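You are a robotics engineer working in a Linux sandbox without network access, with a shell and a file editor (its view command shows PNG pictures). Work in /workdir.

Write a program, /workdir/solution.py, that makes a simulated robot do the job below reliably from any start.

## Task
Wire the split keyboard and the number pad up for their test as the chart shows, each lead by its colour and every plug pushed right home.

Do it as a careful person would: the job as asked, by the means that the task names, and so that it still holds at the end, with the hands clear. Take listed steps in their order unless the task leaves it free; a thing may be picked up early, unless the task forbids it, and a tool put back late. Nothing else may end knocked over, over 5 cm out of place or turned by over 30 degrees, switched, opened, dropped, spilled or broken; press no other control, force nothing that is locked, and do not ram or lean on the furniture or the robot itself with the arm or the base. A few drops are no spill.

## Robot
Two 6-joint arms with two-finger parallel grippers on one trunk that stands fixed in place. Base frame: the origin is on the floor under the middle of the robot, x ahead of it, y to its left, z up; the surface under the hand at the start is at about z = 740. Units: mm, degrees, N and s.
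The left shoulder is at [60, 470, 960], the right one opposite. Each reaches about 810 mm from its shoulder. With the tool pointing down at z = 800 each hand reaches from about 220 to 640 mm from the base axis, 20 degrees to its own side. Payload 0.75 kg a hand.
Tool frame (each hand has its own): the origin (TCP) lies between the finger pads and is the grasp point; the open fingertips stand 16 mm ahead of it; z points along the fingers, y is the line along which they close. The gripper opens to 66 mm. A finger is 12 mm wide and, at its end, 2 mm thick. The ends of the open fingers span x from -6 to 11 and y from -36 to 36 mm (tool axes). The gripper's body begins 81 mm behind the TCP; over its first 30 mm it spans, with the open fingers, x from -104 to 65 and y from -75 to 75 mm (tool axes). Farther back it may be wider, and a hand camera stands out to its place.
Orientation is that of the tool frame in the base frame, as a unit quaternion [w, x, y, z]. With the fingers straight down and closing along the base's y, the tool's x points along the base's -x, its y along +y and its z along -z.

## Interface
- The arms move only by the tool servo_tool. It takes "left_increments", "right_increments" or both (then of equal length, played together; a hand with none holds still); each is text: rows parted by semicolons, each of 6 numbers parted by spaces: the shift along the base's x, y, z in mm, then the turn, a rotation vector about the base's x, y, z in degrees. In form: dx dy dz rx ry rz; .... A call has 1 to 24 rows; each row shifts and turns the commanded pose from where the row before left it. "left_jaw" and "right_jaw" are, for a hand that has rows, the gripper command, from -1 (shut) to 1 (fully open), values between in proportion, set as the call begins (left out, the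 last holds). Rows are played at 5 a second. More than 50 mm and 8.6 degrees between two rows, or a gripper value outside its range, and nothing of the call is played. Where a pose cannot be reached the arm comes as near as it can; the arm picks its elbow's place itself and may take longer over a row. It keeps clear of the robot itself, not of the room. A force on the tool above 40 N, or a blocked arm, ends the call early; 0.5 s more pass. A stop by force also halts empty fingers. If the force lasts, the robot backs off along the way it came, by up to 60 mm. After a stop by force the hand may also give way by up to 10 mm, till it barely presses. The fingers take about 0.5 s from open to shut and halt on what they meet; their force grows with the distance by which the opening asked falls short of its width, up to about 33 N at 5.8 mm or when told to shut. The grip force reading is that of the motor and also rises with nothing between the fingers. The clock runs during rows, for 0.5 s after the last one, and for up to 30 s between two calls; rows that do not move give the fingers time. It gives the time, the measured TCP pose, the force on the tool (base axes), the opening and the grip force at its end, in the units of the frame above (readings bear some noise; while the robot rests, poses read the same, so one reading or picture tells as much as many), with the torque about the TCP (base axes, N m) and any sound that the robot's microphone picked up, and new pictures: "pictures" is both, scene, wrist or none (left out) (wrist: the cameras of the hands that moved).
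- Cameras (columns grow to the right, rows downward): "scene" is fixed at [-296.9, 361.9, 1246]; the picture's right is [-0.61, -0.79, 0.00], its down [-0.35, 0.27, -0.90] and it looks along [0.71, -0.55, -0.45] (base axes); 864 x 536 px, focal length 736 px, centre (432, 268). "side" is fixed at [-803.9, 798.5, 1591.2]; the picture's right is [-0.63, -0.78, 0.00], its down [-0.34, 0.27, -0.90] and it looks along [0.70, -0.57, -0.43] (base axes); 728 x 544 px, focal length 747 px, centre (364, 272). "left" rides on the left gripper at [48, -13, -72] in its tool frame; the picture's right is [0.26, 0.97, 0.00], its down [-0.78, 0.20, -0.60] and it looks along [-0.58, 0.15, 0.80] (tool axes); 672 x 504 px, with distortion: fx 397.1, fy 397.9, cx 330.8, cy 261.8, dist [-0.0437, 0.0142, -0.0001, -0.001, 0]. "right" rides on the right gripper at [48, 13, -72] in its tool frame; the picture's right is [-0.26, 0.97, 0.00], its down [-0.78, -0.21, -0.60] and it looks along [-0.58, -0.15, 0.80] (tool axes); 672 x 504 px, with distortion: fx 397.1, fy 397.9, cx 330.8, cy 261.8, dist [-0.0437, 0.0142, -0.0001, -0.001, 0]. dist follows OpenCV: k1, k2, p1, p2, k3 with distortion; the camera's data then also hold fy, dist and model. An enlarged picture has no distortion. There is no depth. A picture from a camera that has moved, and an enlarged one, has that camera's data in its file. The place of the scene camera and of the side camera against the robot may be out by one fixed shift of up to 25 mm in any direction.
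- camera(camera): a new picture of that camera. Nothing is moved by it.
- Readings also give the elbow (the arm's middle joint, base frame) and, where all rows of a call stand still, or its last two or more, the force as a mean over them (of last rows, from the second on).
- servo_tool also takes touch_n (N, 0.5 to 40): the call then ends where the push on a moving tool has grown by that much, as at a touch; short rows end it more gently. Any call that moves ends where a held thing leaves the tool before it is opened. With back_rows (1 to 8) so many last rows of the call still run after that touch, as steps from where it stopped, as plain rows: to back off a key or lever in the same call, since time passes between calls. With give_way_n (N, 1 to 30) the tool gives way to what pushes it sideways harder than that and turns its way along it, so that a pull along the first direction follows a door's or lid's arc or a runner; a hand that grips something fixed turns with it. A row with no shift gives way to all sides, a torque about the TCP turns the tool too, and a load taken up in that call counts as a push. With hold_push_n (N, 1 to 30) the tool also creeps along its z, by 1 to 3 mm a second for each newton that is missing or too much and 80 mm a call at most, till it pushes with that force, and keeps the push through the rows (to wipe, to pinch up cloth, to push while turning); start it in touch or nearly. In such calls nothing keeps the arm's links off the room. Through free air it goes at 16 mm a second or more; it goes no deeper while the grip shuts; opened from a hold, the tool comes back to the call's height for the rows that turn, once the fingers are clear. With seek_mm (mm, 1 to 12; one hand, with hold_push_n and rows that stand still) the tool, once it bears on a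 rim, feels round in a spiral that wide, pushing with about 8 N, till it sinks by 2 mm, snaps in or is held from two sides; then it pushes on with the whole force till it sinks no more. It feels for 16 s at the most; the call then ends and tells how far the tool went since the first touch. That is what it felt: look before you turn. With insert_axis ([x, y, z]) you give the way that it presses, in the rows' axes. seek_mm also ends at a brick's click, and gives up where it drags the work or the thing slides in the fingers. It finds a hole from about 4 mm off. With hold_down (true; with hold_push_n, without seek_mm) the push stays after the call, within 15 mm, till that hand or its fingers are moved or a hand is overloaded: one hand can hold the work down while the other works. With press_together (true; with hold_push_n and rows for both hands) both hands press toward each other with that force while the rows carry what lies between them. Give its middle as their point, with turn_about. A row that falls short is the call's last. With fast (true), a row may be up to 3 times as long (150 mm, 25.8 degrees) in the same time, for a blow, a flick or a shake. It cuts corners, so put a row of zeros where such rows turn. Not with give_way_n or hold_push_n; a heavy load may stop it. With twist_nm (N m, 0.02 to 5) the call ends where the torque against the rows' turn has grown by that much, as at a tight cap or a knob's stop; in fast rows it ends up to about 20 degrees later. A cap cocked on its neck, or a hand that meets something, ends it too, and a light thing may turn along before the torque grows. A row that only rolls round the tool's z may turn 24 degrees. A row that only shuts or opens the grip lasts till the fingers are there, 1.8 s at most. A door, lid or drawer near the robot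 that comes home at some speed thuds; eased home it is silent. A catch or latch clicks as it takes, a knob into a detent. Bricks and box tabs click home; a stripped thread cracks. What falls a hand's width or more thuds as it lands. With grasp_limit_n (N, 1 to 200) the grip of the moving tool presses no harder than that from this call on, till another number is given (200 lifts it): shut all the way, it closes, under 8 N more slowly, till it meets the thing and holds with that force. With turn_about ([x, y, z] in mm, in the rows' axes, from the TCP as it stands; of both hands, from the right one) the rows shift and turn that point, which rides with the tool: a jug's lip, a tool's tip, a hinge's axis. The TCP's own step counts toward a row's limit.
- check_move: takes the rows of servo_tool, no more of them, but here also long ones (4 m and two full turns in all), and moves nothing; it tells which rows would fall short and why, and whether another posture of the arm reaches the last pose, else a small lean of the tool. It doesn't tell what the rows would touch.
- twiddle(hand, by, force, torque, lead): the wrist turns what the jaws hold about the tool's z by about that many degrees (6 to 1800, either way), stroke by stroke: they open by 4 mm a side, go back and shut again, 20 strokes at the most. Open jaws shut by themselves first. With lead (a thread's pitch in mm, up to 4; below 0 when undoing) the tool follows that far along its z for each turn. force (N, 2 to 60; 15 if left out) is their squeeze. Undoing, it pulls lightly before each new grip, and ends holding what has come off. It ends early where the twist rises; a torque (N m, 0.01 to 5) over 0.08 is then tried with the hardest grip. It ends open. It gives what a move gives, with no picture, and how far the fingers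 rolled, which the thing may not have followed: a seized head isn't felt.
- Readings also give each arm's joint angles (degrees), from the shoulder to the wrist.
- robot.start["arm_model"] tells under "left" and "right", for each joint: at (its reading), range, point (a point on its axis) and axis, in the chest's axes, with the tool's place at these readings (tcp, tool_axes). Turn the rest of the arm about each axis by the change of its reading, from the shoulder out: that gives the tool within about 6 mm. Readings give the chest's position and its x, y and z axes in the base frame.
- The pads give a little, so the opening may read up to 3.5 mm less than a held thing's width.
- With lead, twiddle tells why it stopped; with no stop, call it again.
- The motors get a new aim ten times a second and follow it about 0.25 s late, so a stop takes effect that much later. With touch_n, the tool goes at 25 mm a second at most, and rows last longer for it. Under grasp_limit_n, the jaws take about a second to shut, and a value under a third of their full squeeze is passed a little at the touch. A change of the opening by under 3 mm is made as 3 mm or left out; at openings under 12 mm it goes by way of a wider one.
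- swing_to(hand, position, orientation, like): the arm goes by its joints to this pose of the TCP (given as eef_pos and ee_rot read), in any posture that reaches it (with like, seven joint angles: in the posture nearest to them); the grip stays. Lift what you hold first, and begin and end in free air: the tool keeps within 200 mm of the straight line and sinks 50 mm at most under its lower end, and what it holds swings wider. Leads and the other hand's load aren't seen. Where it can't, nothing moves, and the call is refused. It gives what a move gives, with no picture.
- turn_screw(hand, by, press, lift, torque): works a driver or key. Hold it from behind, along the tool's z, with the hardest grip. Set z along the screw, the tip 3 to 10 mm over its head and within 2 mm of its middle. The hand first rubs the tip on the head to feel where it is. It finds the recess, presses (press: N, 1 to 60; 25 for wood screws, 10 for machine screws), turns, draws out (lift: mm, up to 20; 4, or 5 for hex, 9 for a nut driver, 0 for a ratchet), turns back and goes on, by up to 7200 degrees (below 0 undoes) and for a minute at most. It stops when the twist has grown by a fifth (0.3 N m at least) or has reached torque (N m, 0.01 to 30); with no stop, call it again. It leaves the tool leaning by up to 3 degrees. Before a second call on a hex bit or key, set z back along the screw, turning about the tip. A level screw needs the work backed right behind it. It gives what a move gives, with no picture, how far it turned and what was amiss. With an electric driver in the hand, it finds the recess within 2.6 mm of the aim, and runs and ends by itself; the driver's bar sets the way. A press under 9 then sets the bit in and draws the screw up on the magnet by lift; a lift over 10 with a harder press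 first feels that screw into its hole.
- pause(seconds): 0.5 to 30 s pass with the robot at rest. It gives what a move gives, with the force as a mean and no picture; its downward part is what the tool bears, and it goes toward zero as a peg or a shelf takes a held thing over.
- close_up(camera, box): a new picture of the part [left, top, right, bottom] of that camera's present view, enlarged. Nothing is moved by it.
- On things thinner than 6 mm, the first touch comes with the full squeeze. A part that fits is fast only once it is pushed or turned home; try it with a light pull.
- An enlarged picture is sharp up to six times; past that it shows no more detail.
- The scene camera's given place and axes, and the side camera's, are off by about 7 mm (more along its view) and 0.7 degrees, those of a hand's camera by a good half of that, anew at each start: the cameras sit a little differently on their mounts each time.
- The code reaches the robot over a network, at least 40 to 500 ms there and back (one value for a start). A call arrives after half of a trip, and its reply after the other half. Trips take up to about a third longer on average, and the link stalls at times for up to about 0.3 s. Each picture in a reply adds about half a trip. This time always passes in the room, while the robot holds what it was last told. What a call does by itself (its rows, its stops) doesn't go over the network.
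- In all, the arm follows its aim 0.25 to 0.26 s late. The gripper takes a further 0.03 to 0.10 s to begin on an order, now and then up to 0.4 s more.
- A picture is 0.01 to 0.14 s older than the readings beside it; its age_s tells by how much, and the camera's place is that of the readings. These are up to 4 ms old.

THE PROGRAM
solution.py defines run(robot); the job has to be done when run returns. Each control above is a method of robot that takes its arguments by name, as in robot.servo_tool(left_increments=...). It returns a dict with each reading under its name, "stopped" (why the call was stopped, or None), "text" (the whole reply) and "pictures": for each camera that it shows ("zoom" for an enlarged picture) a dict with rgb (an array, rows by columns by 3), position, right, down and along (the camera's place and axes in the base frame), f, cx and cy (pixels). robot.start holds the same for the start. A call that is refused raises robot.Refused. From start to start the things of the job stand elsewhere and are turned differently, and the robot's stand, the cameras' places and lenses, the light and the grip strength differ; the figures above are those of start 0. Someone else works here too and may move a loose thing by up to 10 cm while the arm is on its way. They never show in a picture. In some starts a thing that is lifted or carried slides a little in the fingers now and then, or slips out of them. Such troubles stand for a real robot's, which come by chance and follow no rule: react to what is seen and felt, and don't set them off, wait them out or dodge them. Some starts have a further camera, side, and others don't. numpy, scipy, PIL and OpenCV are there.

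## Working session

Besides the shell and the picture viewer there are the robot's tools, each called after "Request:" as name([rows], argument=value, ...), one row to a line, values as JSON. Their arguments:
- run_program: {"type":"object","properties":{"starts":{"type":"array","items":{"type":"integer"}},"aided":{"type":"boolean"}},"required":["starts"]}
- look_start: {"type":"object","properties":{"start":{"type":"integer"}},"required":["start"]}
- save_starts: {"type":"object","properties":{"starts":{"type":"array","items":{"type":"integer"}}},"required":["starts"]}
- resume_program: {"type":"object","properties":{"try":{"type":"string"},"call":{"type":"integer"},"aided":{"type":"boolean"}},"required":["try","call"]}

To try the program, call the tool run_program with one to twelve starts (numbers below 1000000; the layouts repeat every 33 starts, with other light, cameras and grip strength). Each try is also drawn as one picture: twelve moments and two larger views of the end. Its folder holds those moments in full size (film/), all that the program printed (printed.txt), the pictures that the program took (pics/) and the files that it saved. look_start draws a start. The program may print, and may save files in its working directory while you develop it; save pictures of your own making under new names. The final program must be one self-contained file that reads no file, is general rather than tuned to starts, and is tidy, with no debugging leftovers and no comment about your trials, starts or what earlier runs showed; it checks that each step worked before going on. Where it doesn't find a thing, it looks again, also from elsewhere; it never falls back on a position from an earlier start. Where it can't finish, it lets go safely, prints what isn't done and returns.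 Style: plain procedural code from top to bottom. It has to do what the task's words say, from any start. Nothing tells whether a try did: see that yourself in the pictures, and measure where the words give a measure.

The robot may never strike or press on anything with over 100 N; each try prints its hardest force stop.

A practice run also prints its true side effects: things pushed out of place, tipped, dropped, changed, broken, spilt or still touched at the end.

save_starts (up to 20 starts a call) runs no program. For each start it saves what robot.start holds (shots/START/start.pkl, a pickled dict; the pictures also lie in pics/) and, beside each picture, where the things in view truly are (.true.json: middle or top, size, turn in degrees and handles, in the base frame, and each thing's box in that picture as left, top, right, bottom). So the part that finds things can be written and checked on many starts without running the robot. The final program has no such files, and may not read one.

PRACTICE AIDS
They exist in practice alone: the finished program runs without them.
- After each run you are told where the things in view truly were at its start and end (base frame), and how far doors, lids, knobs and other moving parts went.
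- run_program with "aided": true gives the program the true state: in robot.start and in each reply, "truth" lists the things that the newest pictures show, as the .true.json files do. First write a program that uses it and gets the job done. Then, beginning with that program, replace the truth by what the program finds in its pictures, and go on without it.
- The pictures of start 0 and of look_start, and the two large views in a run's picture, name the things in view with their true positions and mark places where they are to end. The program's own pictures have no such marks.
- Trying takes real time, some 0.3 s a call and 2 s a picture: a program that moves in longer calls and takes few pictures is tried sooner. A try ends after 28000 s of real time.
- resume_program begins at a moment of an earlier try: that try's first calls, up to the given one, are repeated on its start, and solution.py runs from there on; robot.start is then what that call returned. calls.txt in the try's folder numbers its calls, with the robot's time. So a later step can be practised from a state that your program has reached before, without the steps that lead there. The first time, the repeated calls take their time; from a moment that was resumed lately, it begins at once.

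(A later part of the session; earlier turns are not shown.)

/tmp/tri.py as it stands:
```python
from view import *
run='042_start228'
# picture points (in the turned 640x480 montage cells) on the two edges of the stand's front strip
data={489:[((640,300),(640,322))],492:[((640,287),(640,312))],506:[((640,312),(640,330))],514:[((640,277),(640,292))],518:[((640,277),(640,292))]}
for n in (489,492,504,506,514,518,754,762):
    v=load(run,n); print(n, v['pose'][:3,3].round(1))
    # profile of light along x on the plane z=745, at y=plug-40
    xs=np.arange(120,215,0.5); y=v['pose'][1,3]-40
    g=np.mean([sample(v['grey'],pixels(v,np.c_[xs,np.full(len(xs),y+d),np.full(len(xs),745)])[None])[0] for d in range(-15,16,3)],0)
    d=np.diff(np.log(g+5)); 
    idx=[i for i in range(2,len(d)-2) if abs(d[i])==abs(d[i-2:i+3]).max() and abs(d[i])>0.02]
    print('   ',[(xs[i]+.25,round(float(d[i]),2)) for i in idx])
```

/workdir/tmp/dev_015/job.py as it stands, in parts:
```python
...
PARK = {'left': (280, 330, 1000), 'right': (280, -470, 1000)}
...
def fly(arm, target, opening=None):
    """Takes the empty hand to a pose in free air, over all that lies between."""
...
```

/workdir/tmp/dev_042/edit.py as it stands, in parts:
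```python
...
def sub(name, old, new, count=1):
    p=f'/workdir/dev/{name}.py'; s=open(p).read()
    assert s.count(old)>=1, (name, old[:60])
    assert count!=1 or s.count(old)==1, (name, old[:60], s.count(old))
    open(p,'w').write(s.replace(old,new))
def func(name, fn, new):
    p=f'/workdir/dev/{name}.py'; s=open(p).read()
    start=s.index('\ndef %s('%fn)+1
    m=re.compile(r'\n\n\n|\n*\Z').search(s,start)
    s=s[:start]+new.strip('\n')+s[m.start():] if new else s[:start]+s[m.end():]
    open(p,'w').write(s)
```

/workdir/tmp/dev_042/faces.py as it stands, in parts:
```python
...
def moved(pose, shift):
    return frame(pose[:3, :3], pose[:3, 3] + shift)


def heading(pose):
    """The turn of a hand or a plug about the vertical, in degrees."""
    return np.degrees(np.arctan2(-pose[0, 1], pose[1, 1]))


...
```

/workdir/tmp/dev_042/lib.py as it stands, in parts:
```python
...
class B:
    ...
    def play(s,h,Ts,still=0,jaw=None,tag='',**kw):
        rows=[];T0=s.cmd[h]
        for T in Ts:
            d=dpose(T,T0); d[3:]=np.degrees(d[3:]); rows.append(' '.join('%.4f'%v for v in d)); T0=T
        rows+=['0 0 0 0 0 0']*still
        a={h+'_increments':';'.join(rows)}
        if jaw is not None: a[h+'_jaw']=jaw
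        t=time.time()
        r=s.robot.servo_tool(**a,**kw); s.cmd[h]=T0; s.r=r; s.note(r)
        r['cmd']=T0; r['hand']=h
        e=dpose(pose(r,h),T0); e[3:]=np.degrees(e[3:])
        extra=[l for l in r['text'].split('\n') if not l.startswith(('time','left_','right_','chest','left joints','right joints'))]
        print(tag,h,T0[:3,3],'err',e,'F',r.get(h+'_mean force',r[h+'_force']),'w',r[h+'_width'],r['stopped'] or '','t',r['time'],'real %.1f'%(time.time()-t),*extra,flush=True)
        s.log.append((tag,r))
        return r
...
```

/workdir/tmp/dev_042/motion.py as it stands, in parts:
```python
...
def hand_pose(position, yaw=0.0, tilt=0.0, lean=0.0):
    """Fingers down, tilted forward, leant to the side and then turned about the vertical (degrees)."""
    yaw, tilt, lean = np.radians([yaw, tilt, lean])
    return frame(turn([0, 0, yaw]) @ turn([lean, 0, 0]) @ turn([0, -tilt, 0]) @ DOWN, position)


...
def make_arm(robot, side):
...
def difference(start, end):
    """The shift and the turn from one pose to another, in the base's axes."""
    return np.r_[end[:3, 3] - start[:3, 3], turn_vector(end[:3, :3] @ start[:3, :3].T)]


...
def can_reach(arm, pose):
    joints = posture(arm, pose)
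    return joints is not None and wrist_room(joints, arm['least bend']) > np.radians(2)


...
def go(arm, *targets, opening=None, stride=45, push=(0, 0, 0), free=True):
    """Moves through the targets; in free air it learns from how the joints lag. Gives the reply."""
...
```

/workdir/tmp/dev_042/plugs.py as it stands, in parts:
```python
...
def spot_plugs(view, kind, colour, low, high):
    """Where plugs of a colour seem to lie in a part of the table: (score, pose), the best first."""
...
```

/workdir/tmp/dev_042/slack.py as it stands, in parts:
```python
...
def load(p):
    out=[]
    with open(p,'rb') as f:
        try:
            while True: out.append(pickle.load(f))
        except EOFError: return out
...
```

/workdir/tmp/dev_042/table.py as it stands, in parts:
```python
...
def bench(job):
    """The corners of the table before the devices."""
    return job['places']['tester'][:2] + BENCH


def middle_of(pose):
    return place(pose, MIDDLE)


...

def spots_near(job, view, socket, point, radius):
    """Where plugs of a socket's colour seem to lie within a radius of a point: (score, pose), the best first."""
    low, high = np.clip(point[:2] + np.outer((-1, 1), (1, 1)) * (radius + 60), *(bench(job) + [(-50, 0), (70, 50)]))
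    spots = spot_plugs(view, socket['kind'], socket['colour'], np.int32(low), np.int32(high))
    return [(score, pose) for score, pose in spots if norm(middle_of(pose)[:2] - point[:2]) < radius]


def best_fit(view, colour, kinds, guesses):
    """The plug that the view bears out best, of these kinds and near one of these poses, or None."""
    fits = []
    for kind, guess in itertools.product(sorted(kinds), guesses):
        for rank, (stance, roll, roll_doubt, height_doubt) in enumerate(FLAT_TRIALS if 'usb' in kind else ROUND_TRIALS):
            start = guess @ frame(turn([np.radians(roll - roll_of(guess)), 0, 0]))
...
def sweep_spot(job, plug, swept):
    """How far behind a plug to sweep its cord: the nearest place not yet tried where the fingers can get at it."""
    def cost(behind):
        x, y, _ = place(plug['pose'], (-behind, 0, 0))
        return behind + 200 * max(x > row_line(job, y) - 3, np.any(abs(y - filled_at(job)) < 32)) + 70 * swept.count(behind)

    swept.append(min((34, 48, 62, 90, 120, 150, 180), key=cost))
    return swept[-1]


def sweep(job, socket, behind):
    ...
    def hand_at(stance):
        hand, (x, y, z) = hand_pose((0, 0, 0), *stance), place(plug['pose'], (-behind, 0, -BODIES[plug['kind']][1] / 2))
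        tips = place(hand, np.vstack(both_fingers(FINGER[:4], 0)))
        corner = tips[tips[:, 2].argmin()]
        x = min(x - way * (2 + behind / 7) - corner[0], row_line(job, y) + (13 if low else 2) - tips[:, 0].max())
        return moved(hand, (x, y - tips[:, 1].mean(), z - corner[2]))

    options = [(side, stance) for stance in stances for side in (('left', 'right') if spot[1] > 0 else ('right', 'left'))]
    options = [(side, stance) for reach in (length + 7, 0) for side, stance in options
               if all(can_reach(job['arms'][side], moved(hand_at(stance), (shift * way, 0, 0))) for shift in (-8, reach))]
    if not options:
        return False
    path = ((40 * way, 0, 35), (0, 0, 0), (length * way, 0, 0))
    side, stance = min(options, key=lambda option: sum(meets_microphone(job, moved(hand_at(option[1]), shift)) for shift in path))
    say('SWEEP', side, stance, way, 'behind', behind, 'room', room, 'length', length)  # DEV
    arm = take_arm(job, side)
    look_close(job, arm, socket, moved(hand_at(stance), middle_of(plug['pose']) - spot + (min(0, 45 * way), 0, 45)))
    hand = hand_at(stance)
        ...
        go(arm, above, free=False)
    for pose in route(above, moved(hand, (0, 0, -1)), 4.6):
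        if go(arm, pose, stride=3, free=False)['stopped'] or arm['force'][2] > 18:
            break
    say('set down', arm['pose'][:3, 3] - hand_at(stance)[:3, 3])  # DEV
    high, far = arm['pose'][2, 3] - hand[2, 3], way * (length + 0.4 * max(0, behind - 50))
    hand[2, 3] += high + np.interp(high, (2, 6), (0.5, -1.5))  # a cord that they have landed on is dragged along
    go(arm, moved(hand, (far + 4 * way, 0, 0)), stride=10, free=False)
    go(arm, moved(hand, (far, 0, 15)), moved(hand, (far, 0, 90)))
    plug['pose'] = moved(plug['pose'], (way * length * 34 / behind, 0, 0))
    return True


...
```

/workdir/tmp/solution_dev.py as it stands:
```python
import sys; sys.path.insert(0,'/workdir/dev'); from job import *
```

```bash
cd /workdir/dev; echo $PYTHONPATH; PYTHONPATH=.:$PYTHONPATH python /tmp/tri.py
```

```text
489 [ 189.6 -208.7  969.1]
    [(np.float64(123.25), 0.5), (np.float64(126.75), 0.19), (np.float64(129.25), 0.12), (np.float64(131.75), 0.09), (np.float64(167.75), -0.03), (np.float64(174.75), 0.13), (np.float64(188.75), -0.03), (np.float64(191.25), -0.02), (np.float64(195.25), 0.17), (np.float64(204.75), 0.02), (np.float64(207.25), -0.14)]
492 [ 201.2 -209.7  886.4]
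    [(np.float64(132.75), 0.54), (np.float64(136.25), 0.16), (np.float64(138.75), 0.1), (np.float64(140.75), 0.08), (np.float64(142.75), -0.02), (np.float64(145.75), 0.02), (np.float64(151.75), 0.03), (np.float64(158.75), 0.03), (np.float64(165.25), 0.02), (np.float64(173.75), 0.21), (np.float64(180.25), -0.07), (np.float64(182.25), -0.02), (np.float64(186.25), -0.04), (np.float64(195.25), 0.23), (np.float64(203.25), 0.03), (np.float64(207.75), -0.12)]
504 [ 223.2 -205.   968.1]
    [(np.float64(163.25), 0.32), (np.float64(164.75), 0.25), (np.float64(166.25), 0.14), (np.float64(168.75), 0.11), (np.float64(170.75), -0.25), (np.float64(172.75), 0.16)]
506 [ 192.8 -202.3  968. ]
    [(np.float64(131.25), 0.7), (np.float64(132.75), 0.23), (np.float64(135.25), 0.13), (np.float64(137.75), 0.1), (np.float64(165.75), -0.05), (np.float64(174.75), 0.17), (np.float64(179.25), -0.02), (np.float64(182.25), -0.04)]
514 [ 218.1 -278.3 1084. ]
    [(np.float64(160.75), -0.13), (np.float64(172.25), 0.13), (np.float64(174.75), 0.02), (np.float64(176.75), 0.02)]
518 [ 219.  -102.7 1087.7]
    [(np.float64(163.25), -0.16), (np.float64(174.75), 0.06)]
754 [ 193.5 -279.6 1079. ]
    [(np.float64(134.75), 0.37), (np.float64(139.75), 0.11), (np.float64(142.25), 0.08), (np.float64(169.25), -0.03), (np.float64(174.25), 0.11)]
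762 [ 218.8 -282.6 1089.5]
    [(np.float64(160.75), -0.1), (np.float64(172.75), 0.12)]
```

```bash
cd /workdir; cat tmp/solution_dev.py; cat > dev/exp_stand.py <<'E'
from job import *
def run(robot):
    arms={s:make_arm(robot,s) for s in ('left','right')}
    out=open('out.txt','w')
    for side,y in (('right',-200),('left',250),('right',-450),('left',0)):
        arm=arms[side]; other=arms['left' if side=='right' else 'right']
        go(other,hand_pose(PARK[other['side']]))
        fly(arm,hand_pose((300,y,900)),13)
        for yaw,tilt,lean in ((0,0,0),(0,-10,0),(0,-20,0),(0,20,0),(-90,0,0),(90,0,0),(-90,0,15),(-90,0,-15),(90,0,15),(90,0,-15),(-90,20,0),(90,20,0)):
            poses=[arm['aim'],hand_pose((300,y,800),yaw,tilt,lean)]+[hand_pose((x,y,756),yaw,tilt,lean) for x in range(290,179,-10)]
            rows=[difference(a,b)*[1,1,1,*np.degrees([1,1,1])] for a,b in zip(poses,poses[1:])]
            try: text=robot.check_move(**{side+'_increments':'; '.join(' '.join('%.3f'%v for v in r) for r in rows)})['text']
            except robot.Refused as e: text='REFUSED '+str(e)
            mine=min([p[0,3] for p in poses[2:] if can_reach(arm,p)],default=None)
            print(side,y,(yaw,tilt,lean),'mine',mine,text.replace('\n',' | '),file=out,flush=True)
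E
cp solution.py tmp/solution_keep.py; sed 's/import job/import exp_stand as job/; s/from job import/from exp_stand import/' tmp/solution_dev.py > solution.py; cat solution.py
```

```text
import sys; sys.path.insert(0,'/workdir/dev'); from job import *
import sys; sys.path.insert(0,'/workdir/dev'); from exp_stand import *
```

Request:
run_program(starts=[228], aided=true)

```text
start 228: the program ran to its end; ended at 21 s after 56 calls; force stops 0; side effects: none; picture: runs/043_start228/film.png
truly, at the start (base frame, mm): red test lead middle [361.0, 13.0, 743.0]; red small jack plug middle [405.0, 160.0, 745.0], turned -17.0 degrees; red small jack plug middle [318.0, -135.0, 745.0], turned 164.0 degrees; blue test lead middle [216.0, 21.0, 742.0]; blue narrow usb plug middle [230.0, 261.0, 744.0], turned -3.0 degrees; blue wide usb plug middle [203.0, -220.0, 745.0], turned 177.0 degrees; yellow test lead middle [275.0, 119.0, 743.0]; yellow narrow usb plug middle [267.0, 284.0, 744.0], turned 3.0 degrees; yellow wide usb plug middle [283.0, -47.0, 745.0], turned -177.0 degrees; white test lead middle [364.0, -386.0, 743.0]; white large jack plug middle [326.0, -223.0, 747.0], turned 13.0 degrees; white large jack plug middle [403.0, -548.0, 747.0], turned -167.0 degrees; black test lead middle [249.0, -294.0, 743.0]; black power plug middle [240.0, -117.0, 746.0], turned 3.0 degrees; black power plug middle [259.0, -470.0, 746.0], turned -177.0 degrees; left keyboard half middle [453.0, 74.0, 786.0], turned 84.0 degrees
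truly, at the end (base frame, mm): red test lead middle [361.0, 13.0, 743.0]; red small jack plug middle [405.0, 160.0, 745.0], turned -17.0 degrees; red small jack plug middle [318.0, -135.0, 745.0], turned 164.0 degrees; blue test lead middle [216.0, 21.0, 742.0]; blue narrow usb plug middle [230.0, 261.0, 744.0], turned -3.0 degrees; blue wide usb plug middle [203.0, -220.0, 745.0], turned 177.0 degrees; yellow test lead middle [275.0, 119.0, 743.0]; yellow narrow usb plug middle [267.0, 284.0, 744.0], turned 3.0 degrees; yellow wide usb plug middle [283.0, -47.0, 745.0], turned -177.0 degrees; white test lead middle [364.0, -386.0, 743.0]; white large jack plug middle [326.0, -223.0, 747.0], turned 13.0 degrees; white large jack plug middle [403.0, -548.0, 747.0], turned -167.0 degrees; black test lead middle [249.0, -294.0, 743.0]; black power plug middle [240.0, -117.0, 746.0], turned 3.0 degrees; black power plug middle [259.0, -470.0, 746.0], turned -177.0 degrees; left keyboard half middle [453.0, 74.0, 786.0], turned 84.0 degrees
```

```bash
cd /workdir; cp tmp/solution_dev.py solution.py; sed -E 's/np\.float64//g; s/time: .*//' runs/043_start228/out.txt | cut -c1-330 | head -26
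```

```text
right -200 (0, 0, 0) mine 240.0 right hand would fall short: row 8, 9, 10, 11, 12, 13 (row 8: the arm would meet the robot's body; short by 6.0 mm and 0.0 degrees; no clear posture r    #0 r 8 at [ 279.9 -467.9 1001.4] aim [ 3.44 -1.34  2.95] F [-0.  1. -4.] w 12.60  t8/6
    #0 l 5 at [303.6 249.9 895.4] aim [ 3.35 -1.56 -5.91] F [-4.  5. -1.] w 12.60  t9/7
    #0 l 5 at [ 280.   328.4 1002.7] aim [ 1.96  3.65 -2.07] F [ 0. -1. -4.] w 12.60  t12/10
    #0 r 4 at [ 302.4 -451.8  900.2] aim [-1.27  1.27 -7.46] F [ 3. -1.  4.] w 12.60  t14/11
    #0 r 4 at [ 280.  -469.3 1001.5] aim [ 1.08 -0.08  1.24] F [-1.  2. -4.] w 12.60  t17/15
    #0 l 9 at [296.4   3.5 899.4] aim [ 2.35 -3.57 -3.3 ] F [-6. 12. -2.] w 12.60  t20/16
uld meet the robot's body; short by 8.0 mm and 0.0 degrees; no clear posture reaches the last pose from here)
right -200 (-90, 0, 0) mine 260.0 right hand would fall short: row 7, 8, 9, 10, 11, 12, 13 (row 7: the arm would meet the robot's body; short by 6.0 mm and 0.0 degrees; no clear posture reaches the last pose from here)
right -200 (90, 0, 0) mine 260.0 right hand would fall short: row 11, 12, 13 (row 11: the arm would meet the robot's body; short by 12.0 mm and 0.0 degrees; no clear posture reaches the last pose from here)
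right -200 (-90, 0, 15) mine None right hand would fall short: row 4, 5, 6, 7, 8, 9, 10, 11, 12, 13 (row 4: joint 6 at its end (1 is at the shoulder); short by 12.0 mm and 1.0 degrees; no clear posture reaches the last pose from here)
right -200 (-90, 0, -15) mine 240.0 right hand would fall short: row 12, 13 (row 12: the arm would meet the robot's body; short by 8.0 mm and 0.0 degrees; no clear posture reaches the last pose from here)
right -200 (90, 0, 15) mine 240.0 right hand would fall short: row 12, 13 (row 12: the arm would meet the robot's body; short by 8.0 mm and 0.0 degrees; no clear posture reaches the last pose from here)
right -200 (90, 0, -15) mine 290.0 right hand would fall short: row 4, 5, 6, 7, 8, 9, 10, 11, 12, 13 (row 4: the arm would meet the robot's body; short by 4.0 mm and 0.0 degrees; no clear posture reaches the last pose from here)
right -200 (-90, 20, 0) mine 260.0 right hand would fall short: row 6, 7, 8, 9, 10, 11, 12, 13 (row 6: the arm would meet the robot's body; short by 3.0 mm and 0.0 degrees; no clear posture reaches the last pose from here)
right -200 (90, 20, 0) mine 260.0 right hand would fall short: row 7, 8, 9, 10, 11, 12, 13 (row 7: the arm would meet the robot's body; short by 11.0 mm and 0.0 degrees; no clear posture reaches the last pose from here)
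left 250 (0, 0, 0) mine 240.0 left hand would fall short: row 9, 10, 11, 12, 13 (row 9: the arm would meet the robot's body; short by 12.0 mm and 0.0 degrees; no clear posture reaches the last pose from here)
left 250 (0, -10, 0) mine 230.0 left hand would fall short: row 12, 13 (row 12: the arm would meet the robot's body; short by 8.0 mm and 0.0 degrees; no clear posture reaches the last pose from here)
left 250 (0, -20, 0) mine 210.0 left hand would fall short: row 13 (row 13: the arm would meet the robot's body; short by 8.0 mm and 0.0 degrees; no clear posture reaches the last pose from here)
left 250 (0, 20, 0) mine 280.0 left hand would fall short: row 5, 6, 7, 8, 9, 10, 11, 12, 13 (row 5: the arm would meet the robot's body; short by 7.0 mm and 0.0 degrees; no clear posture reaches the last pose from here)
left 250 (-90, 0, 0) mine 260.0 left hand would fall short: row 11, 12, 13 (row 11: the arm would meet the robot's body; short by 11.0 mm and 0.0 degrees; no clear posture reaches the last pose from here)
left 250 (90, 0, 0) mine 260.0 left hand would fall short: row 11, 12, 13 (row 11: the arm would meet the robot's body; short by 13.0 mm and 0.0 degrees; no clear posture reaches the last pose from here)
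left 250 (-90, 0, 15) mine 290.0 left hand would fall short: row 5, 6, 7, 8, 9, 10, 11, 12, 13 (row 5: the arm would meet the robot's body; short by 11.0 mm and 0.0 degrees; no clear posture reaches the last pose from here)
left 250 (-90, 0, -15) mine 240.0 left hand would fall short: row 12, 13 (row 12: the arm would meet the robot's body; short by 7.0 mm and 0.0 degrees; no clear posture reaches the last pose from here)
left 250 (90, 0, 15) mine 240.0 left hand would fall short: row 12, 13 (row 12: the arm would meet the robot's body; short by 8.0 mm and 0.0 degrees; no clear posture reaches the last pose from here)
left 250 (90, 0, -15) mine None left hand would fall short: row 4, 5, 6, 7, 8, 9, 10, 11, 12, 13 (row 4: joint 6 at its end (1 is at the shoulder); short by 12.0 mm and 1.0 degrees; no clear posture reaches the last pose from here)
left 250 (-90, 20, 0) mine 260.0 left hand would fall short: row 7, 8, 9, 10, 11, 12, 13 (row 7: the arm would meet the robot's body; short by 8.0 mm and 0.0 degrees; no clear posture reaches the last pose from here)
```

```bash
cd /workdir; cat > dev/exp_stand.py <<'E'
from job import *
import re
def run(robot):
    arms={s:make_arm(robot,s) for s in ('left','right')}
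    res=[]
    for side,y in (('right',-200),('left',250),('right',-450),('left',0),('left',420)):
      for opening in (0,28):
        arm=arms[side]; other=arms['left' if side=='right' else 'right']
        go(other,hand_pose(PARK[other['side']]))
        fly(arm,hand_pose((330,y,900)),opening); play(arm,[arm['aim']]*4,opening)
        stances=[(0,t,0) for t in (-32,-25,-15,-8,0,10)] if not opening else []
        stances+=[(yaw,t,l*np.sign(yaw)) for yaw in (90,-90) for t in (-10,5,20) for l in (0,15,30)]
        for yaw,tilt,lean in stances:
            poses=[arm['aim'],hand_pose((300,y,800),yaw,tilt,lean)]+[hand_pose((x,y,753),yaw,tilt,lean) for x in range(280,169,-5)]
            rows=[difference(a,b)*[1,1,1,*np.degrees([1,1,1])] for a,b in zip(poses,poses[1:])]
            try: text=robot.check_move(**{side+'_increments':'; '.join(' '.join('%.3f'%v for v in r) for r in rows)})['text']
            except robot.Refused as e: text='REFUSED '+str(e)
            m=re.search(r'\(row (\d+): ([^;]*)',text)
            res.append((side,y,opening,yaw,tilt,lean,295-5*int(m.group(1)) if m else 170,m.group(2) if m else text[:40]))
    pickle.dump(res,open('stand.pkl','wb'))
E
echo "import sys; sys.path.insert(0,'/workdir/dev'); from exp_stand import *" > solution.py
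```

```text
(no output)
```

Request:
run_program(starts=[228], aided=true)

```text
start 228: the program ran to its end; ended at 70 s after 240 calls; force stops 0; side effects: none; picture: runs/044_start228/film.png
truly, at the start (base frame, mm): red test lead middle [361.0, 13.0, 743.0]; red small jack plug middle [405.0, 160.0, 745.0], turned -17.0 degrees; red small jack plug middle [318.0, -135.0, 745.0], turned 164.0 degrees; blue test lead middle [216.0, 21.0, 742.0]; blue narrow usb plug middle [230.0, 261.0, 744.0], turned -3.0 degrees; blue wide usb plug middle [203.0, -220.0, 745.0], turned 177.0 degrees; yellow test lead middle [275.0, 119.0, 743.0]; yellow narrow usb plug middle [267.0, 284.0, 744.0], turned 3.0 degrees; yellow wide usb plug middle [283.0, -47.0, 745.0], turned -177.0 degrees; white test lead middle [364.0, -386.0, 743.0]; white large jack plug middle [326.0, -223.0, 747.0], turned 13.0 degrees; white large jack plug middle [403.0, -548.0, 747.0], turned -167.0 degrees; black test lead middle [249.0, -294.0, 743.0]; black power plug middle [240.0, -117.0, 746.0], turned 3.0 degrees; black power plug middle [259.0, -470.0, 746.0], turned -177.0 degrees; left keyboard half middle [453.0, 74.0, 786.0], turned 84.0 degrees
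truly, at the end (base frame, mm): red test lead middle [361.0, 13.0, 743.0]; red small jack plug middle [405.0, 160.0, 745.0], turned -17.0 degrees; red small jack plug middle [318.0, -135.0, 745.0], turned 164.0 degrees; blue test lead middle [216.0, 21.0, 742.0]; blue narrow usb plug middle [230.0, 261.0, 744.0], turned -3.0 degrees; blue wide usb plug middle [203.0, -220.0, 745.0], turned 177.0 degrees; yellow test lead middle [275.0, 119.0, 743.0]; yellow narrow usb plug middle [267.0, 284.0, 744.0], turned 3.0 degrees; yellow wide usb plug middle [283.0, -47.0, 745.0], turned -177.0 degrees; white test lead middle [364.0, -386.0, 743.0]; white large jack plug middle [326.0, -223.0, 747.0], turned 13.0 degrees; white large jack plug middle [403.0, -548.0, 747.0], turned -167.0 degrees; black test lead middle [249.0, -294.0, 743.0]; black power plug middle [240.0, -117.0, 746.0], turned 3.0 degrees; black power plug middle [259.0, -470.0, 746.0], turned -177.0 degrees; right keyboard half middle [452.0, 227.0, 785.0], turned 89.0 degrees
```

```bash
cd /workdir; cp tmp/solution_dev.py solution.py; python - <<'E'
import pickle,collections
res=pickle.load(open('runs/044_start228/stand.pkl','rb'))
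T=collections.OrderedDict()
for side,y,o,yaw,tilt,lean,x,why in res: T.setdefault((o,yaw,tilt,int(lean)),[]).append('%4d%s'%(x,' ' if 'body' in why else why[0]))
print('                      r-200 l250 r-450 l0  l420')
for k,v in T.items(): print('%-20s'%(k,),' '.join(v))
print(set(r[-1] for r in res))
E
```

```text
                      r-200 l250 r-450 l0  l420
(0, 0, -32, 0)        185   185   185   185   185 
(0, 0, -25, 0)        185   185   195   185   185 
(0, 0, -15, 0)        190   190   210   190   200 
(0, 0, -8, 0)         200   200   220   200   215 
(0, 0, 0, 0)          240   235   240   235   235 
(0, 0, 10, 0)         255   255   255   255   255 
(0, 90, -10, 0)       250   250   250   255   255 
(0, 90, -10, 15)      190   190   220   190   225 
(0, 90, -10, 30)      185   185   195   185   200 
(0, 90, 5, 0)         250   250   250   250   250 
(0, 90, 5, 15)        190   190   220   190   220 
(0, 90, 5, 30)        185   185   195   185   195 
(0, 90, 20, 0)        250   255   250   255   255 
(0, 90, 20, 15)       210   200   225   290j  215 
(0, 90, 20, 30)       185   185   200   290j  185 
(0, -90, -10, 0)      255   250   255   250   250 
(0, -90, -10, -15)    190   190   225   190   215 
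(0, -90, -10, -30)    185   185   200   290j  190 
(0, -90, 5, 0)        255   210   255   205   240 
(0, -90, 5, -15)      190   190   225   190   220 
(0, -90, 5, -30)      185   185   200   185   195 
(0, -90, 20, 0)       255   250   255   250   250 
(0, -90, 20, -15)     215   195   225   195   220 
(0, -90, 20, -30)     185   185   200   185   195 
(28, 90, -10, 0)      250   250   250   255   255 
(28, 90, -10, 15)     205   205   220   205   225 
(28, 90, -10, 30)     195   195   195   195   200 
(28, 90, 5, 0)        250   250   250   250   250 
(28, 90, 5, 15)       205   205   220   205   220 
(28, 90, 5, 30)       195   195   200   195   200 
(28, 90, 20, 0)       250   255   250   255   255 
(28, 90, 20, 15)      210   205   225   290j  215 
(28, 90, 20, 30)      200   200   200   290j  200 
(28, -90, -10, 0)     255   250   255   250   250 
(28, -90, -10, -15)   205   205   225   205   215 
(28, -90, -10, -30)   195   195   200   290j  195 
(28, -90, 5, 0)       255   215   255   215   240 
(28, -90, 5, -15)     205   205   225   205   220 
(28, -90, 5, -30)     195   195   200   195   200 
(28, -90, 20, 0)      255   250   255   250   250 
(28, -90, 20, -15)    215   205   225   205   220 
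(28, -90, 20, -30)    200   200   200   200   200 
{"the arm would meet the robot's body", 'joint 2 at its end (1 is at the shoulder)'}
```

```bash
cd /workdir; for p in "040_start212 214" "040_start215 202" "040_start211 525"; do set -- $p; sed -n "$(($2-9)),$(($2+4))p" runs/$1/out.txt | sed -E 's/np\.(float64|int32)//g; s/array//g; s/  +/ /g' | cut -c1-150; echo; done
```

```text
 #170 r 2 at [ 441.64 -252.11 770.61] aim [3.01 6.1 7.46] F [ 6. 2. -6.] w 0.00 t199/360
 #171 r 7 at [ 455.88 -249.38 769.33] aim [8.44 3.17 2.34] F [-6. -4. 3.] w 0.00 t201/362
 #172 r 3 at [ 455.93 -249.53 764.37] aim [8.61 3.37 2.84] F [-4. -2. 4.] w 0.00 t202/363
 #173 r 3 at [ 456.56 -249.16 760.9 ] aim [7.94 3.01 1.69] F [-5. -2. 5.] w 0.00 t203/364
 #174 r 4 at [ 457.26 -249.33 760.14] aim [ 4.84 1.47 -3.89] F [-8. -2. 13.] w 0.00 t205/366
 #175 r 3 at [ 457.46 -249.23 759.74] aim [ 6.95 3.1 -6.38] F [-16. -9. 22.] w 0.00 t206/368
set down [0.7 1.05 7.89]
 #176 r 6 at [ 419.3 -251.97 759.47] aim [1.58 7.34 4.77] F [7. 4. 0.] w 0.00 t208/371
 #177 r 4 at [ 419.86 -251.05 847.48] aim [ 9.72 6.93 12.57] F [-0. -1. -5.] w 0.00 t209/375
 #178 r 24 at [ 415.75 -230.88 886.1 ] aim [ 3.49 -2.6 -3.1 ] F [2. 1. 3.] w 66.00 heard: thud t214/380
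 #179 r 1 at [ 415.14 -230.59 884.7 ] aim [ 4.09 -2.89 -1.7 ] F [2. 1. 3.] w 66.00 t215/380
down on black [ 423.86 -233.41 743.43] 130 [(0.7, ([ 7, 14], dtype=int32)), (0.4, ([0, 0], dtype=int32))]
 fit black power [ 431.21 -218.6 746.46] 66.38 roll 6.98 0.80 [0.69, 0.29, 0.19]
PLUG black power [ 431.21 -218.6 746.46] 66.38 roll 6.98 tester room 35.58 T[435.0, -222.0, 746.0]/-23.0/90 [331.0, -561.0, 746.0]/165.0/90

 #156 r 7 at [ 447.26 -236.79 770.73] aim [11.1 5.92 1.09] F [-6. -3. 3.] w 0.00 t230/350
 #157 r 2 at [ 447.12 -239.66 770.12] aim [4.75 8.35 1.71] F [ 3. 3. -2.] w 0.00 t231/351
 #158 r 4 at [ 447.45 -237.25 767.57] aim [ 7.94 10.67 0.24] F [-4. -4. 4.] w 0.00 t233/352
 #159 r 3 at [ 447.58 -237.17 763.15] aim [ 7.7 10.66 0.01] F [-4. -3. 5.] w 0.00 t234/353
 #160 r 3 at [ 447.98 -237.06 759.5 ] aim [ 7.19 10.63 -1. ] F [-2. -3. 4.] w 0.00 t236/355
 #161 r 3 at [ 449.67 -236.95 758.43] aim [ 5.39 10.59 -4.58] F [-6. -6. 12.] w 0.00 t237/358
set down [ 0.89 -0.24 4.42]
 #162 r 6 at [ 412.3 -239.04 759.01] aim [3.62 9.83 3.04] F [ 6. 3. -1.] w 0.00 t239/362
 #163 r 4 at [ 412.63 -236.73 848.1 ] aim [12.32 6.8 9.88] F [ 3. 2. -4.] w 0.00 t241/365
 #164 r 24 at [ 413.18 -217.8 904.68] aim [ 9.62 -7.87 -2.89] F [1. 1. 2.] w 66.00 heard: thud t246/369
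 #165 r 3 at [ 412.5 -218.23 884.74] aim [ 8.59 -6.64 -6.6 ] F [1. 1. 3.] w 66.00 t248/370
down on black [ 419.26 -219.91 745.33] 130 [(0.8, ([ 9, 28], dtype=int32)), (0.3, ([11, 12], dtype=int32))]
 fit black power [ 428.74 -189.8 747.71] 95.14 roll 9.50 0.73 [0.67, 0.27, 0.19]
PLUG black power [ 428.74 -189.8 747.71] 95.14 roll 9.50 tester room 35.75 T[435.0, -196.0, 746.0]/-174.0/90 [415.0, -548.0, 746.0]/-10.0/90

 #370 r 8 at [274.92 57.62 794.67] aim [ 1.49 4. -6.16] F [1. 2. 3.] w 44.80 t594/823
 fit yellow narrow usb [257.17 82.19 746.01] 115.46 roll -0.16 0.93 [0.93, 0.85, 0.56, 0.53]
 #372 r 2 at [272.89 50.26 775.17] aim [ 3.24 3.64 -5.63] F [1. 3. 2.] w 14.80 t597/825
 #373 r 6 at [274.91 51.13 760.03] aim [ 5.03 6.79 -6.26] F [ -6. -13. 12.] w 14.00 t599/829
down [-1.02 -0.91 -0.36 -0.36 0.04 -0.12]
 #374 r 2 at [274.56 51.3 760.21] aim [2.79 8.89 5.9 ] F [-3. -5. -1.] w 14.80 t600/831
 #375 r 4 at [274.74 52.22 760.61] aim [2.61 7.97 5.51] F [2. 1. 0.] w 2.40 t602/835
gripped 2.40 True [-34.99 2.81 36.78 -0.35 29.58 -0.07]
BACK OUT
 #376 r 7 at [290.47 13.24 761.33] aim [10.04 -0.51 4.11] F [ 4. 9. -1.] w 2.40 heard: thud, thud t604/841
 #377 r 3 at [293.58 4.99 787.73] aim [ 5.66 6.52 12.73] F [ 2. 4. -5.] w 2.40 heard: thud t606/844
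 #378 r 7 at [325.94 12.31 771.6 ] aim [3.75 5.98 0.07] F [-5. -6. 4.] w 2.40 t608/849
 #379 r 5 at [327.76 13.35 767.32] aim [ 5.05 0.8 -3.32] F [-0. 0. 4.] w 2.40 t610/852
put 8 [ 2.76 2.88 11.09]
```

```bash
cd /workdir; sed -n '175,180p' runs/040_start212/calls.txt | cut -c1-160; cat > solution.py <<'E'
import cv2
def run(robot):
    a=robot.camera(camera='right')['pictures']['right']['rgb']
    b=robot.close_up(camera='scene',box=[400,100,760,370])['pictures']['zoom']['rgb']
    cv2.imwrite('a.png',a[::-1,::-1,::-1]); cv2.imwrite('b.png',b[:,:,::-1])
E
```

```text
175 205.8 s servo_tool
176 207.7 s servo_tool
177 209.1 s servo_tool
178 214.5 s servo_tool
179 215.3 s servo_tool
180 215.3 s camera
```

Request:
resume_program(try="040_start212", call=177, aided=true)

```text
start 212: the program ran to its end; ended at 209 s after 2 calls; force stops 0; side effects: tr black lead a is still touched; picture: runs/045_start212/film.png
truly, at the start (base frame, mm): red test lead middle [413.0, 147.0, 743.0]; red small jack plug middle [428.0, 300.0, 745.0], turned -5.0 degrees; red small jack plug middle [400.0, -7.0, 745.0], turned 175.0 degrees; blue test lead middle [246.0, -19.0, 742.0]; blue narrow usb plug middle [250.0, 222.0, 744.0], turned -1.0 degrees; blue wide usb plug middle [242.0, -260.0, 745.0], turned 179.0 degrees; yellow test lead middle [356.0, -3.0, 743.0]; yellow narrow usb plug middle [363.0, 163.0, 744.0], turned -2.0 degrees; yellow wide usb plug middle [349.0, -169.0, 745.0], turned 178.0 degrees; white test lead middle [416.0, -262.0, 743.0]; white large jack plug middle [416.0, -95.0, 747.0], turned 1.0 degrees; white large jack plug middle [422.0, -428.0, 747.0], turned -178.0 degrees; black test lead middle [411.0, -406.0,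 748.0]; black power plug middle [462.0, -241.0, 746.0], turned -7.0 degrees; black power plug middle [365.0, -574.0, 746.0], turned 177.0 degrees; left keyboard half middle [511.0, 73.0, 786.0], turned 94.0 degrees
truly, at the end (base frame, mm): red test lead middle [413.0, 147.0, 743.0]; red small jack plug middle [428.0, 300.0, 745.0], turned -5.0 degrees; red small jack plug middle [400.0, -7.0, 745.0], turned 175.0 degrees; blue test lead middle [246.0, -19.0, 742.0]; blue narrow usb plug middle [250.0, 222.0, 744.0], turned -1.0 degrees; blue wide usb plug middle [242.0, -260.0, 745.0], turned 179.0 degrees; yellow test lead middle [356.0, -3.0, 743.0]; yellow narrow usb plug middle [363.0, 163.0, 744.0], turned -2.0 degrees; yellow wide usb plug middle [349.0, -169.0, 745.0], turned 178.0 degrees; white test lead middle [416.0, -262.0, 743.0]; white large jack plug middle [416.0, -95.0, 747.0], turned 1.0 degrees; white large jack plug middle [422.0, -428.0, 748.0], turned -178.0 degrees; black test lead middle [389.0, -398.0, 781.0]; black power plug middle [433.0, -237.0, 836.0], turned 148.0 degrees; black power plug middle [347.0, -565.0, 746.0], turned -15.0 degrees; number pad middle [523.0, -55.0, 786.0], turned 90.0 degrees
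```

```bash
cd /workdir; cp tmp/solution_dev.py solution.py; python -c "
import cv2,numpy as np
a=cv2.imread('runs/045_start212/a.png');b=cv2.imread('runs/045_start212/b.png')
h=600
f=lambda i:cv2.resize(np.clip(i*1.6,0,255).astype('uint8'),(i.shape[1]*h//i.shape[0],h))
cv2.imwrite('tmp/m.png',np.hstack([f(a),f(b)]))"
```

```text
(no output)
```

View /workdir/tmp/m.png

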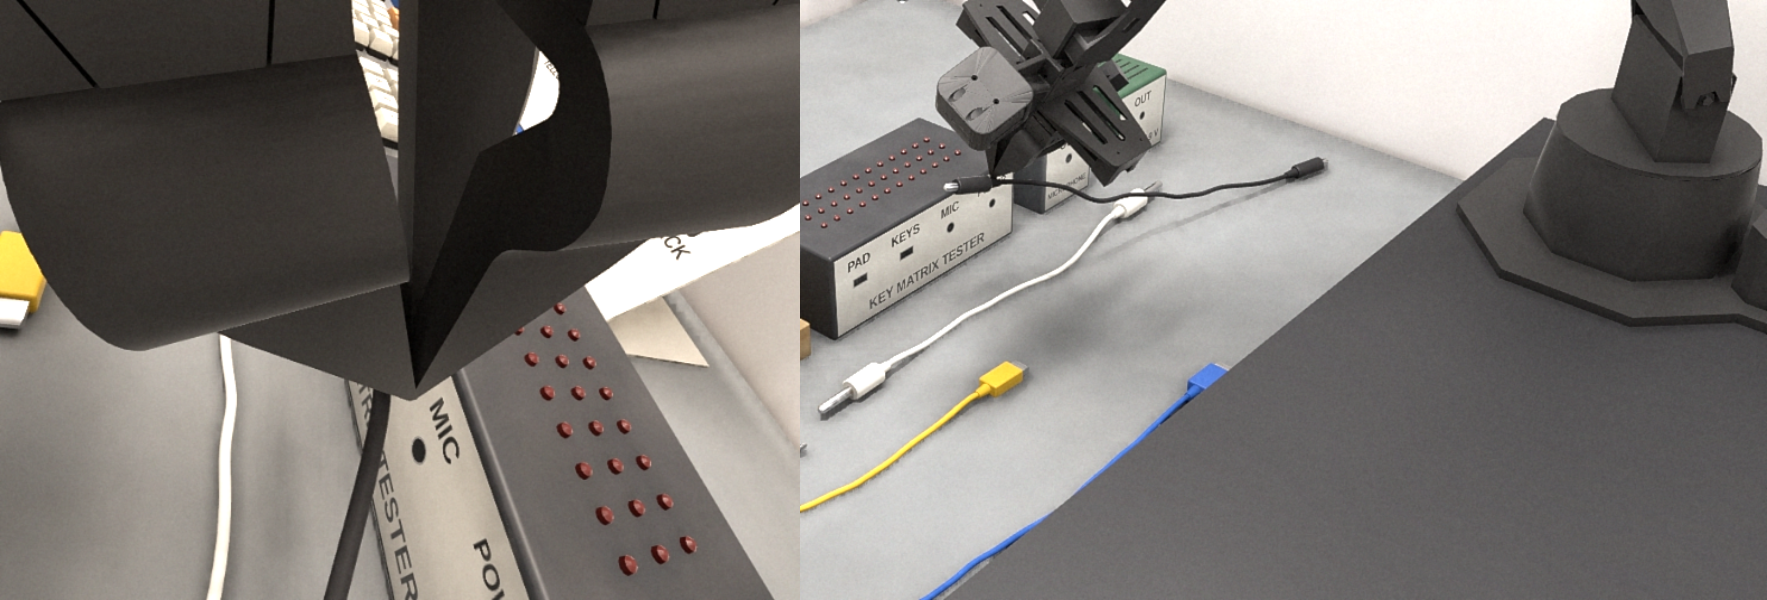

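```bash
cd /workdir/dev; cat edit.py; cat > /tmp/e1.py <<'E'
from edit import *
sub('table', """    spots = spot_plugs(view, socket['kind'], socket['colour'], np.int32(low), np.int32(high))
    return [(score, pose) for score, pose in spots if norm(middle_of(pose)[:2] - point[:2]) < radius]
""", """    spots = spot_plugs(view, socket['kind'], socket['colour'], np.int32(low), np.int32(high))
    if 'usb' in socket['kind']:
        spots += [(0.8 * score, pose) for score, pose in spot_plugs(view, socket['kind'] + ON_EDGE, socket['colour'], np.int32(low), np.int32(high))]
    found = []
    for score, pose in sorted(spots, key=lambda spot: -spot[0]):
        if norm(middle_of(pose)[:2] - point[:2]) < radius and all(norm(middle_of(pose) - middle_of(other)) > 16 for _, other in found):
            found.append((score, pose))
    return found
""")
E
PYTHONPATH=.:$PYTHONPATH python /tmp/e1.py; cat > /tmp/t1.py <<'E'
from view import *
import time
run='042_start228'
for n in (489,504,506,514,518,754,756,760,762,790):
    v=load(run,n)
    for kind in ('wide usb','wide usb on edge'):
        t=time.time(); s=spot_plugs(v,kind,'blue',np.int32([120,-400]),np.int32([350,-50]))
        print(n,kind,[(round(float(a),2),np.int32(middle_of(p)[:2]).tolist(),round(heading(p))) for a,p in s],round(time.time()-t,2))
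E
PYTHONPATH=.:$PYTHONPATH python /tmp/t1.py
```

```text
import re
def sub(name, old, new, count=1):
    p=f'/workdir/dev/{name}.py'; s=open(p).read()
    assert s.count(old)>=1, (name, old[:60])
    assert count!=1 or s.count(old)==1, (name, old[:60], s.count(old))
    open(p,'w').write(s.replace(old,new))
def func(name, fn, new):
    p=f'/workdir/dev/{name}.py'; s=open(p).read()
    start=s.index('\ndef %s('%fn)+1
    m=re.compile(r'\n\n\n|\n*\Z').search(s,start)
    s=s[:start]+new.strip('\n')+s[m.start():] if new else s[:start]+s[m.end():]
    open(p,'w').write(s)
489 wide usb [(0.93, [202, -222], -96)] 0.05
489 wide usb on edge [(0.37, [200, -212], -96)] 0.05
504 wide usb [(0.34, [176, -220], -96)] 0.03
504 wide usb on edge [(0.46, [178, -218], -96)] 0.03
506 wide usb [] 0.04
506 wide usb on edge [(0.66, [180, -218], -90)] 0.03
514 wide usb [(0.33, [178, -216], -84)] 0.04
514 wide usb on edge [(0.8, [178, -216], -90), (0.35, [178, -198], -84)] 0.04
518 wide usb [] 0.04
518 wide usb on edge [(0.79, [180, -216], -90), (0.36, [180, -198], -84)] 0.04
754 wide usb [] 0.04
754 wide usb on edge [(0.71, [190, -204], -102), (0.36, [194, -112], 90), (0.36, [192, -188], -96)] 0.04
756 wide usb [] 0.04
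756 wide usb on edge [(0.78, [194, -210], -96), (0.39, [196, -186], -90)] 0.04
760 wide usb [] 0.04
760 wide usb on edge [(0.82, [194, -212], -96), (0.38, [196, -186], -90)] 0.04
762 wide usb [] 0.04
762 wide usb on edge [(0.78, [190, -202], -102)] 0.04
790 wide usb [(0.31, [192, -208], -96)] 0.04
790 wide usb on edge [(0.76, [192, -208], -96), (0.35, [194, -188], -96)] 0.04
```

```bash
cd /workdir/dev; cat > /tmp/e2.py <<'E'
from edit import *
func('table', 'spots_near', '''
def spots_near(job, view, socket, point, radius):
    """Where plugs of a socket's colour seem to lie within a radius of a point: (score, pose), the best first."""
    low, high = np.int32(np.clip(point[:2] + np.outer((-1, 1), (1, 1)) * (radius + 60), *(bench(job) + [(-50, 0), (70, 50)])))
    spots = spot_plugs(view, socket['kind'], socket['colour'], low, high)
    if 'usb' in socket['kind']:
        spots += [(0.8 * score, pose) for score, pose in spot_plugs(view, socket['kind'] + ON_EDGE, socket['colour'], low, high) if score > 0.45]
    return sorted((spot for spot in spots if norm(middle_of(spot[1])[:2] - point[:2]) < radius), key=lambda spot: -spot[0])
''')
sub('table', """    swept.append(min((34, 48, 62, 90, 120, 150, 180), key=cost))
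""", """    swept.append(min((34 if plug['pose'][0, 3] > 280 else 42, 48, 62, 90, 120, 150, 180), key=cost))
""")
sub('table', """        x = min(x - way * (2 + behind / 7) - corner[0], row_line""", """        x = min(x - way * (2 + behind / 7 + 4.5 * (way > 0)) - corner[0], row_line""")
sub('table', """for shift in (-8, reach))]""", """for shift in (3 * way - 5, reach))]""")
sub('table', """    go(arm, moved(hand, (far, 0, 15)), moved(hand, (far, 0, 90)))
""", """    go(arm, moved(hand, (far, 0, 10)), opening=14)  # the cord may stick between the fingertips
    go(arm, moved(hand, (far, 0, 90)))
""")
E
PYTHONPATH=.:$PYTHONPATH python /tmp/e2.py; cd /workdir; echo /workdir/runs/042_start228/cp_0484_blue_tester.pkl > tmp/resume.txt; cat dev/hooks.py | sed -n 1,71p
```

```text
"""Development hooks: logging, picture keeping, checkpoints."""
import sys, os, time, pickle, cv2, numpy as np
np.set_printoptions(precision=2, suppress=True, linewidth=200)
D = {'calls': 0, 'views': 0, 'out': None, 't0': time.time(), 'truth': {}, 'moves': []}
def say(*a):
    if D['out'] is None: D['out'] = open('out.txt', 'w', buffering=1)
    print(*[('%.2f' % x if isinstance(x, (float, np.floating)) else x) for x in a], file=D['out'])
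def six(T, ref=None):
    from scipy.spatial.transform import Rotation
    if ref is not None: T = np.linalg.inv(ref) @ T
    return np.r_[T[:3, 3], np.degrees(Rotation.from_matrix(T[:3, :3]).as_rotvec())]
def trace_move(arm, reply, options, rows):
    extra = [l for l in reply['text'].split('\n') if not l.startswith(('time', 'left_', 'right_', 'chest', 'left joints', 'right joints'))]
    extra = [l[:330] for l in extra if not l.startswith('stops so far')]; opt = {k: v for k, v in options.items() if 'increments' not in k and 'jaw' not in k}
    say('    #%d %s' % (D['calls'], arm['side'][0]), rows, 'at', arm['pose'][:3, 3], 'aim', arm['aim'][:3, 3] - arm['pose'][:3, 3], 'F', np.round(arm['force']), 'w', arm['width'], opt or '', *extra, 't%.0f/%.0f' % (reply['time'], time.time() - D['t0']))
    D['moves'].append((D['calls'], arm['side'], arm['pose'], arm['aim'], arm['joints'], arm['force']))
def trace_view(arm, view):
    os.makedirs('v', exist_ok=True)
    n = view['n'] = D['calls']
    cv2.imwrite('v/%04d.png' % n, view['rgb'][:, :, ::-1].astype(np.uint8), [cv2.IMWRITE_PNG_COMPRESSION, 1])
    meta = {k: v for k, v in view.items() if k not in ('rgb', 'soft', 'grey', 'clear')}
    meta.update(side=arm['side'], width=arm['width'], joints=arm['joints'], truth=D.get('last truth'))
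    pickle.dump(meta, open('v/%04d.pkl' % n, 'wb'))
def jot(view, tag, **data):
    with open('marks.pkl', 'ab') as f: pickle.dump((view.get('n'), tag, data), f)
class Spy:
    def __init__(s, robot): s.robot = robot; s.start = robot.start; s.Refused = robot.Refused
    def __getattr__(s, name):
        if name.startswith('__'): raise AttributeError(name)
        f = getattr(s.robot, name)
        def call(**k):
            D['calls'] += 1
            r = f(**k)
            if r.get('truth'): D['last truth'] = r['truth']
            return r
        return call
    def __reduce__(s): return (int, (0,))
def checkpoint(name, state):
    pickle.dump((state, D['calls']), open('cp_%04d_%s.pkl' % (D['calls'], name.replace(' ', '_')), 'wb'))
    say('CHECKPOINT', D['calls'], name)
def restore(robot):
    """If this is a resumed try, the checkpoint whose readings match."""
    import glob
    if robot.start['time'] < 1: return None
    want = open('/workdir/tmp/resume.txt').read().split()
    start = os.getcwd().split('_start')[-1]
    path = [p for p in want if '_start%s/' % start in p][0]
    state, D['calls'] = pickle.load(open(path, 'rb'))
    for arm in state['arms'].values(): arm['robot'] = robot
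    for arm in state['arms'].values(): arm.setdefault('popped', False); arm.setdefault('least bend', np.radians(8) + max(0, arm['offsets'][4]))
    say('RESUMED', path)
    return state
def true(name):
    t = [x for x in (D.get('last truth') or []) if all(w in x['name'] for w in name.split())]
    return 'T' + ' '.join('%s/%s/%s' % (np.round(x.get('centre', x.get('top')), 1).tolist(), x.get('yaw'), x.get('tilt', '')) for x in t[:2]) if t else ''
def forced_roll(socket):
    path = '/workdir/tmp/roll%s.txt' % os.getcwd().split('_start')[-1]
    if not os.path.exists(path) or socket['kind'] != 'wide usb': return False
    D['rolls'] = D.get('rolls', 0) + 1
    return D['rolls'] <= int(open(path).read() or 0)
def wanted(order):
    only = open('/workdir/tmp/only.txt').read().split()
    return [s for s in order if not only or any(w in s['device'] or w == s['colour'] for w in only)]

def trace_go(arm, before, joints, change, push, free, reply):
    import motion
    aim = motion.joints_for(arm, arm['aim'], arm['joints'])[0]
    with open('moves.pkl', 'ab') as f:
        pickle.dump(dict(n=D['calls'], side=arm['side'], before=before, want=joints, change=change, got=arm['joints'], aim=aim, push=push, free=free,
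                         stopped=reply['stopped'], sag=arm['drift'], offsets=arm['offsets'], slack=arm['slack'], pose=arm['pose'], force=arm['force'], width=arm['width'],
                         torque=reply[arm['side'] + '_ft_torque']), f)
```

Request:
resume_program(try="042_start228", call=484, aided=true)

```text
start 228: the program ran to its end; ended at 1072 s after 314 calls; force stops 0; side effects: none; picture: runs/046_start228/film.png
truly, at the start (base frame, mm): red test lead middle [361.0, 13.0, 743.0]; red small jack plug middle [405.0, 160.0, 745.0], turned -17.0 degrees; red small jack plug middle [318.0, -135.0, 745.0], turned 164.0 degrees; blue test lead middle [216.0, 21.0, 742.0]; blue narrow usb plug middle [230.0, 261.0, 744.0], turned -3.0 degrees; blue wide usb plug middle [203.0, -220.0, 745.0], turned 177.0 degrees; yellow test lead middle [275.0, 119.0, 743.0]; yellow narrow usb plug middle [267.0, 284.0, 744.0], turned 3.0 degrees; yellow wide usb plug middle [283.0, -47.0, 745.0], turned -177.0 degrees; white test lead middle [364.0, -386.0, 743.0]; white large jack plug middle [326.0, -223.0, 747.0], turned 13.0 degrees; white large jack plug middle [403.0, -548.0, 747.0], turned -167.0 degrees; black test lead middle [249.0, -294.0, 743.0]; black power plug middle [240.0, -117.0, 746.0], turned 3.0 degrees; black power plug middle [259.0, -470.0, 746.0], turned -177.0 degrees; left keyboard half middle [453.0, 74.0, 786.0], turned 84.0 degrees
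truly, at the end (base frame, mm): red test lead middle [318.0, 147.0, 765.0]; red small jack plug middle [391.0, 192.0, 778.0], turned -90.0 degrees; red small jack plug middle [409.0, 109.0, 780.0], turned 90.0 degrees; blue test lead middle [293.0, -91.0, 757.0]; blue narrow usb plug middle [405.0, 39.0, 779.0], turned -90.0 degrees; blue wide usb plug middle [405.0, -206.0, 780.0], turned -90.0 degrees; yellow test lead middle [322.0, -115.0, 763.0]; yellow narrow usb plug middle [405.0, -65.0, 780.0], turned -90.0 degrees; yellow wide usb plug middle [405.0, -158.0, 780.0], turned -90.0 degrees; white test lead middle [327.0, -319.0, 769.0]; white large jack plug middle [416.0, -254.0, 780.0], turned -90.0 degrees; white large jack plug middle [415.0, -397.0, 780.0], turned 92.0 degrees; black test lead middle [324.0, -404.0, 766.0]; black power plug middle [405.0, -302.0, 780.0], turned -89.0 degrees; black power plug middle [406.0, -497.0, 780.0], turned -90.0 degrees; right keyboard half middle [455.0, 227.0, 785.0], turned 90.0 degrees
```

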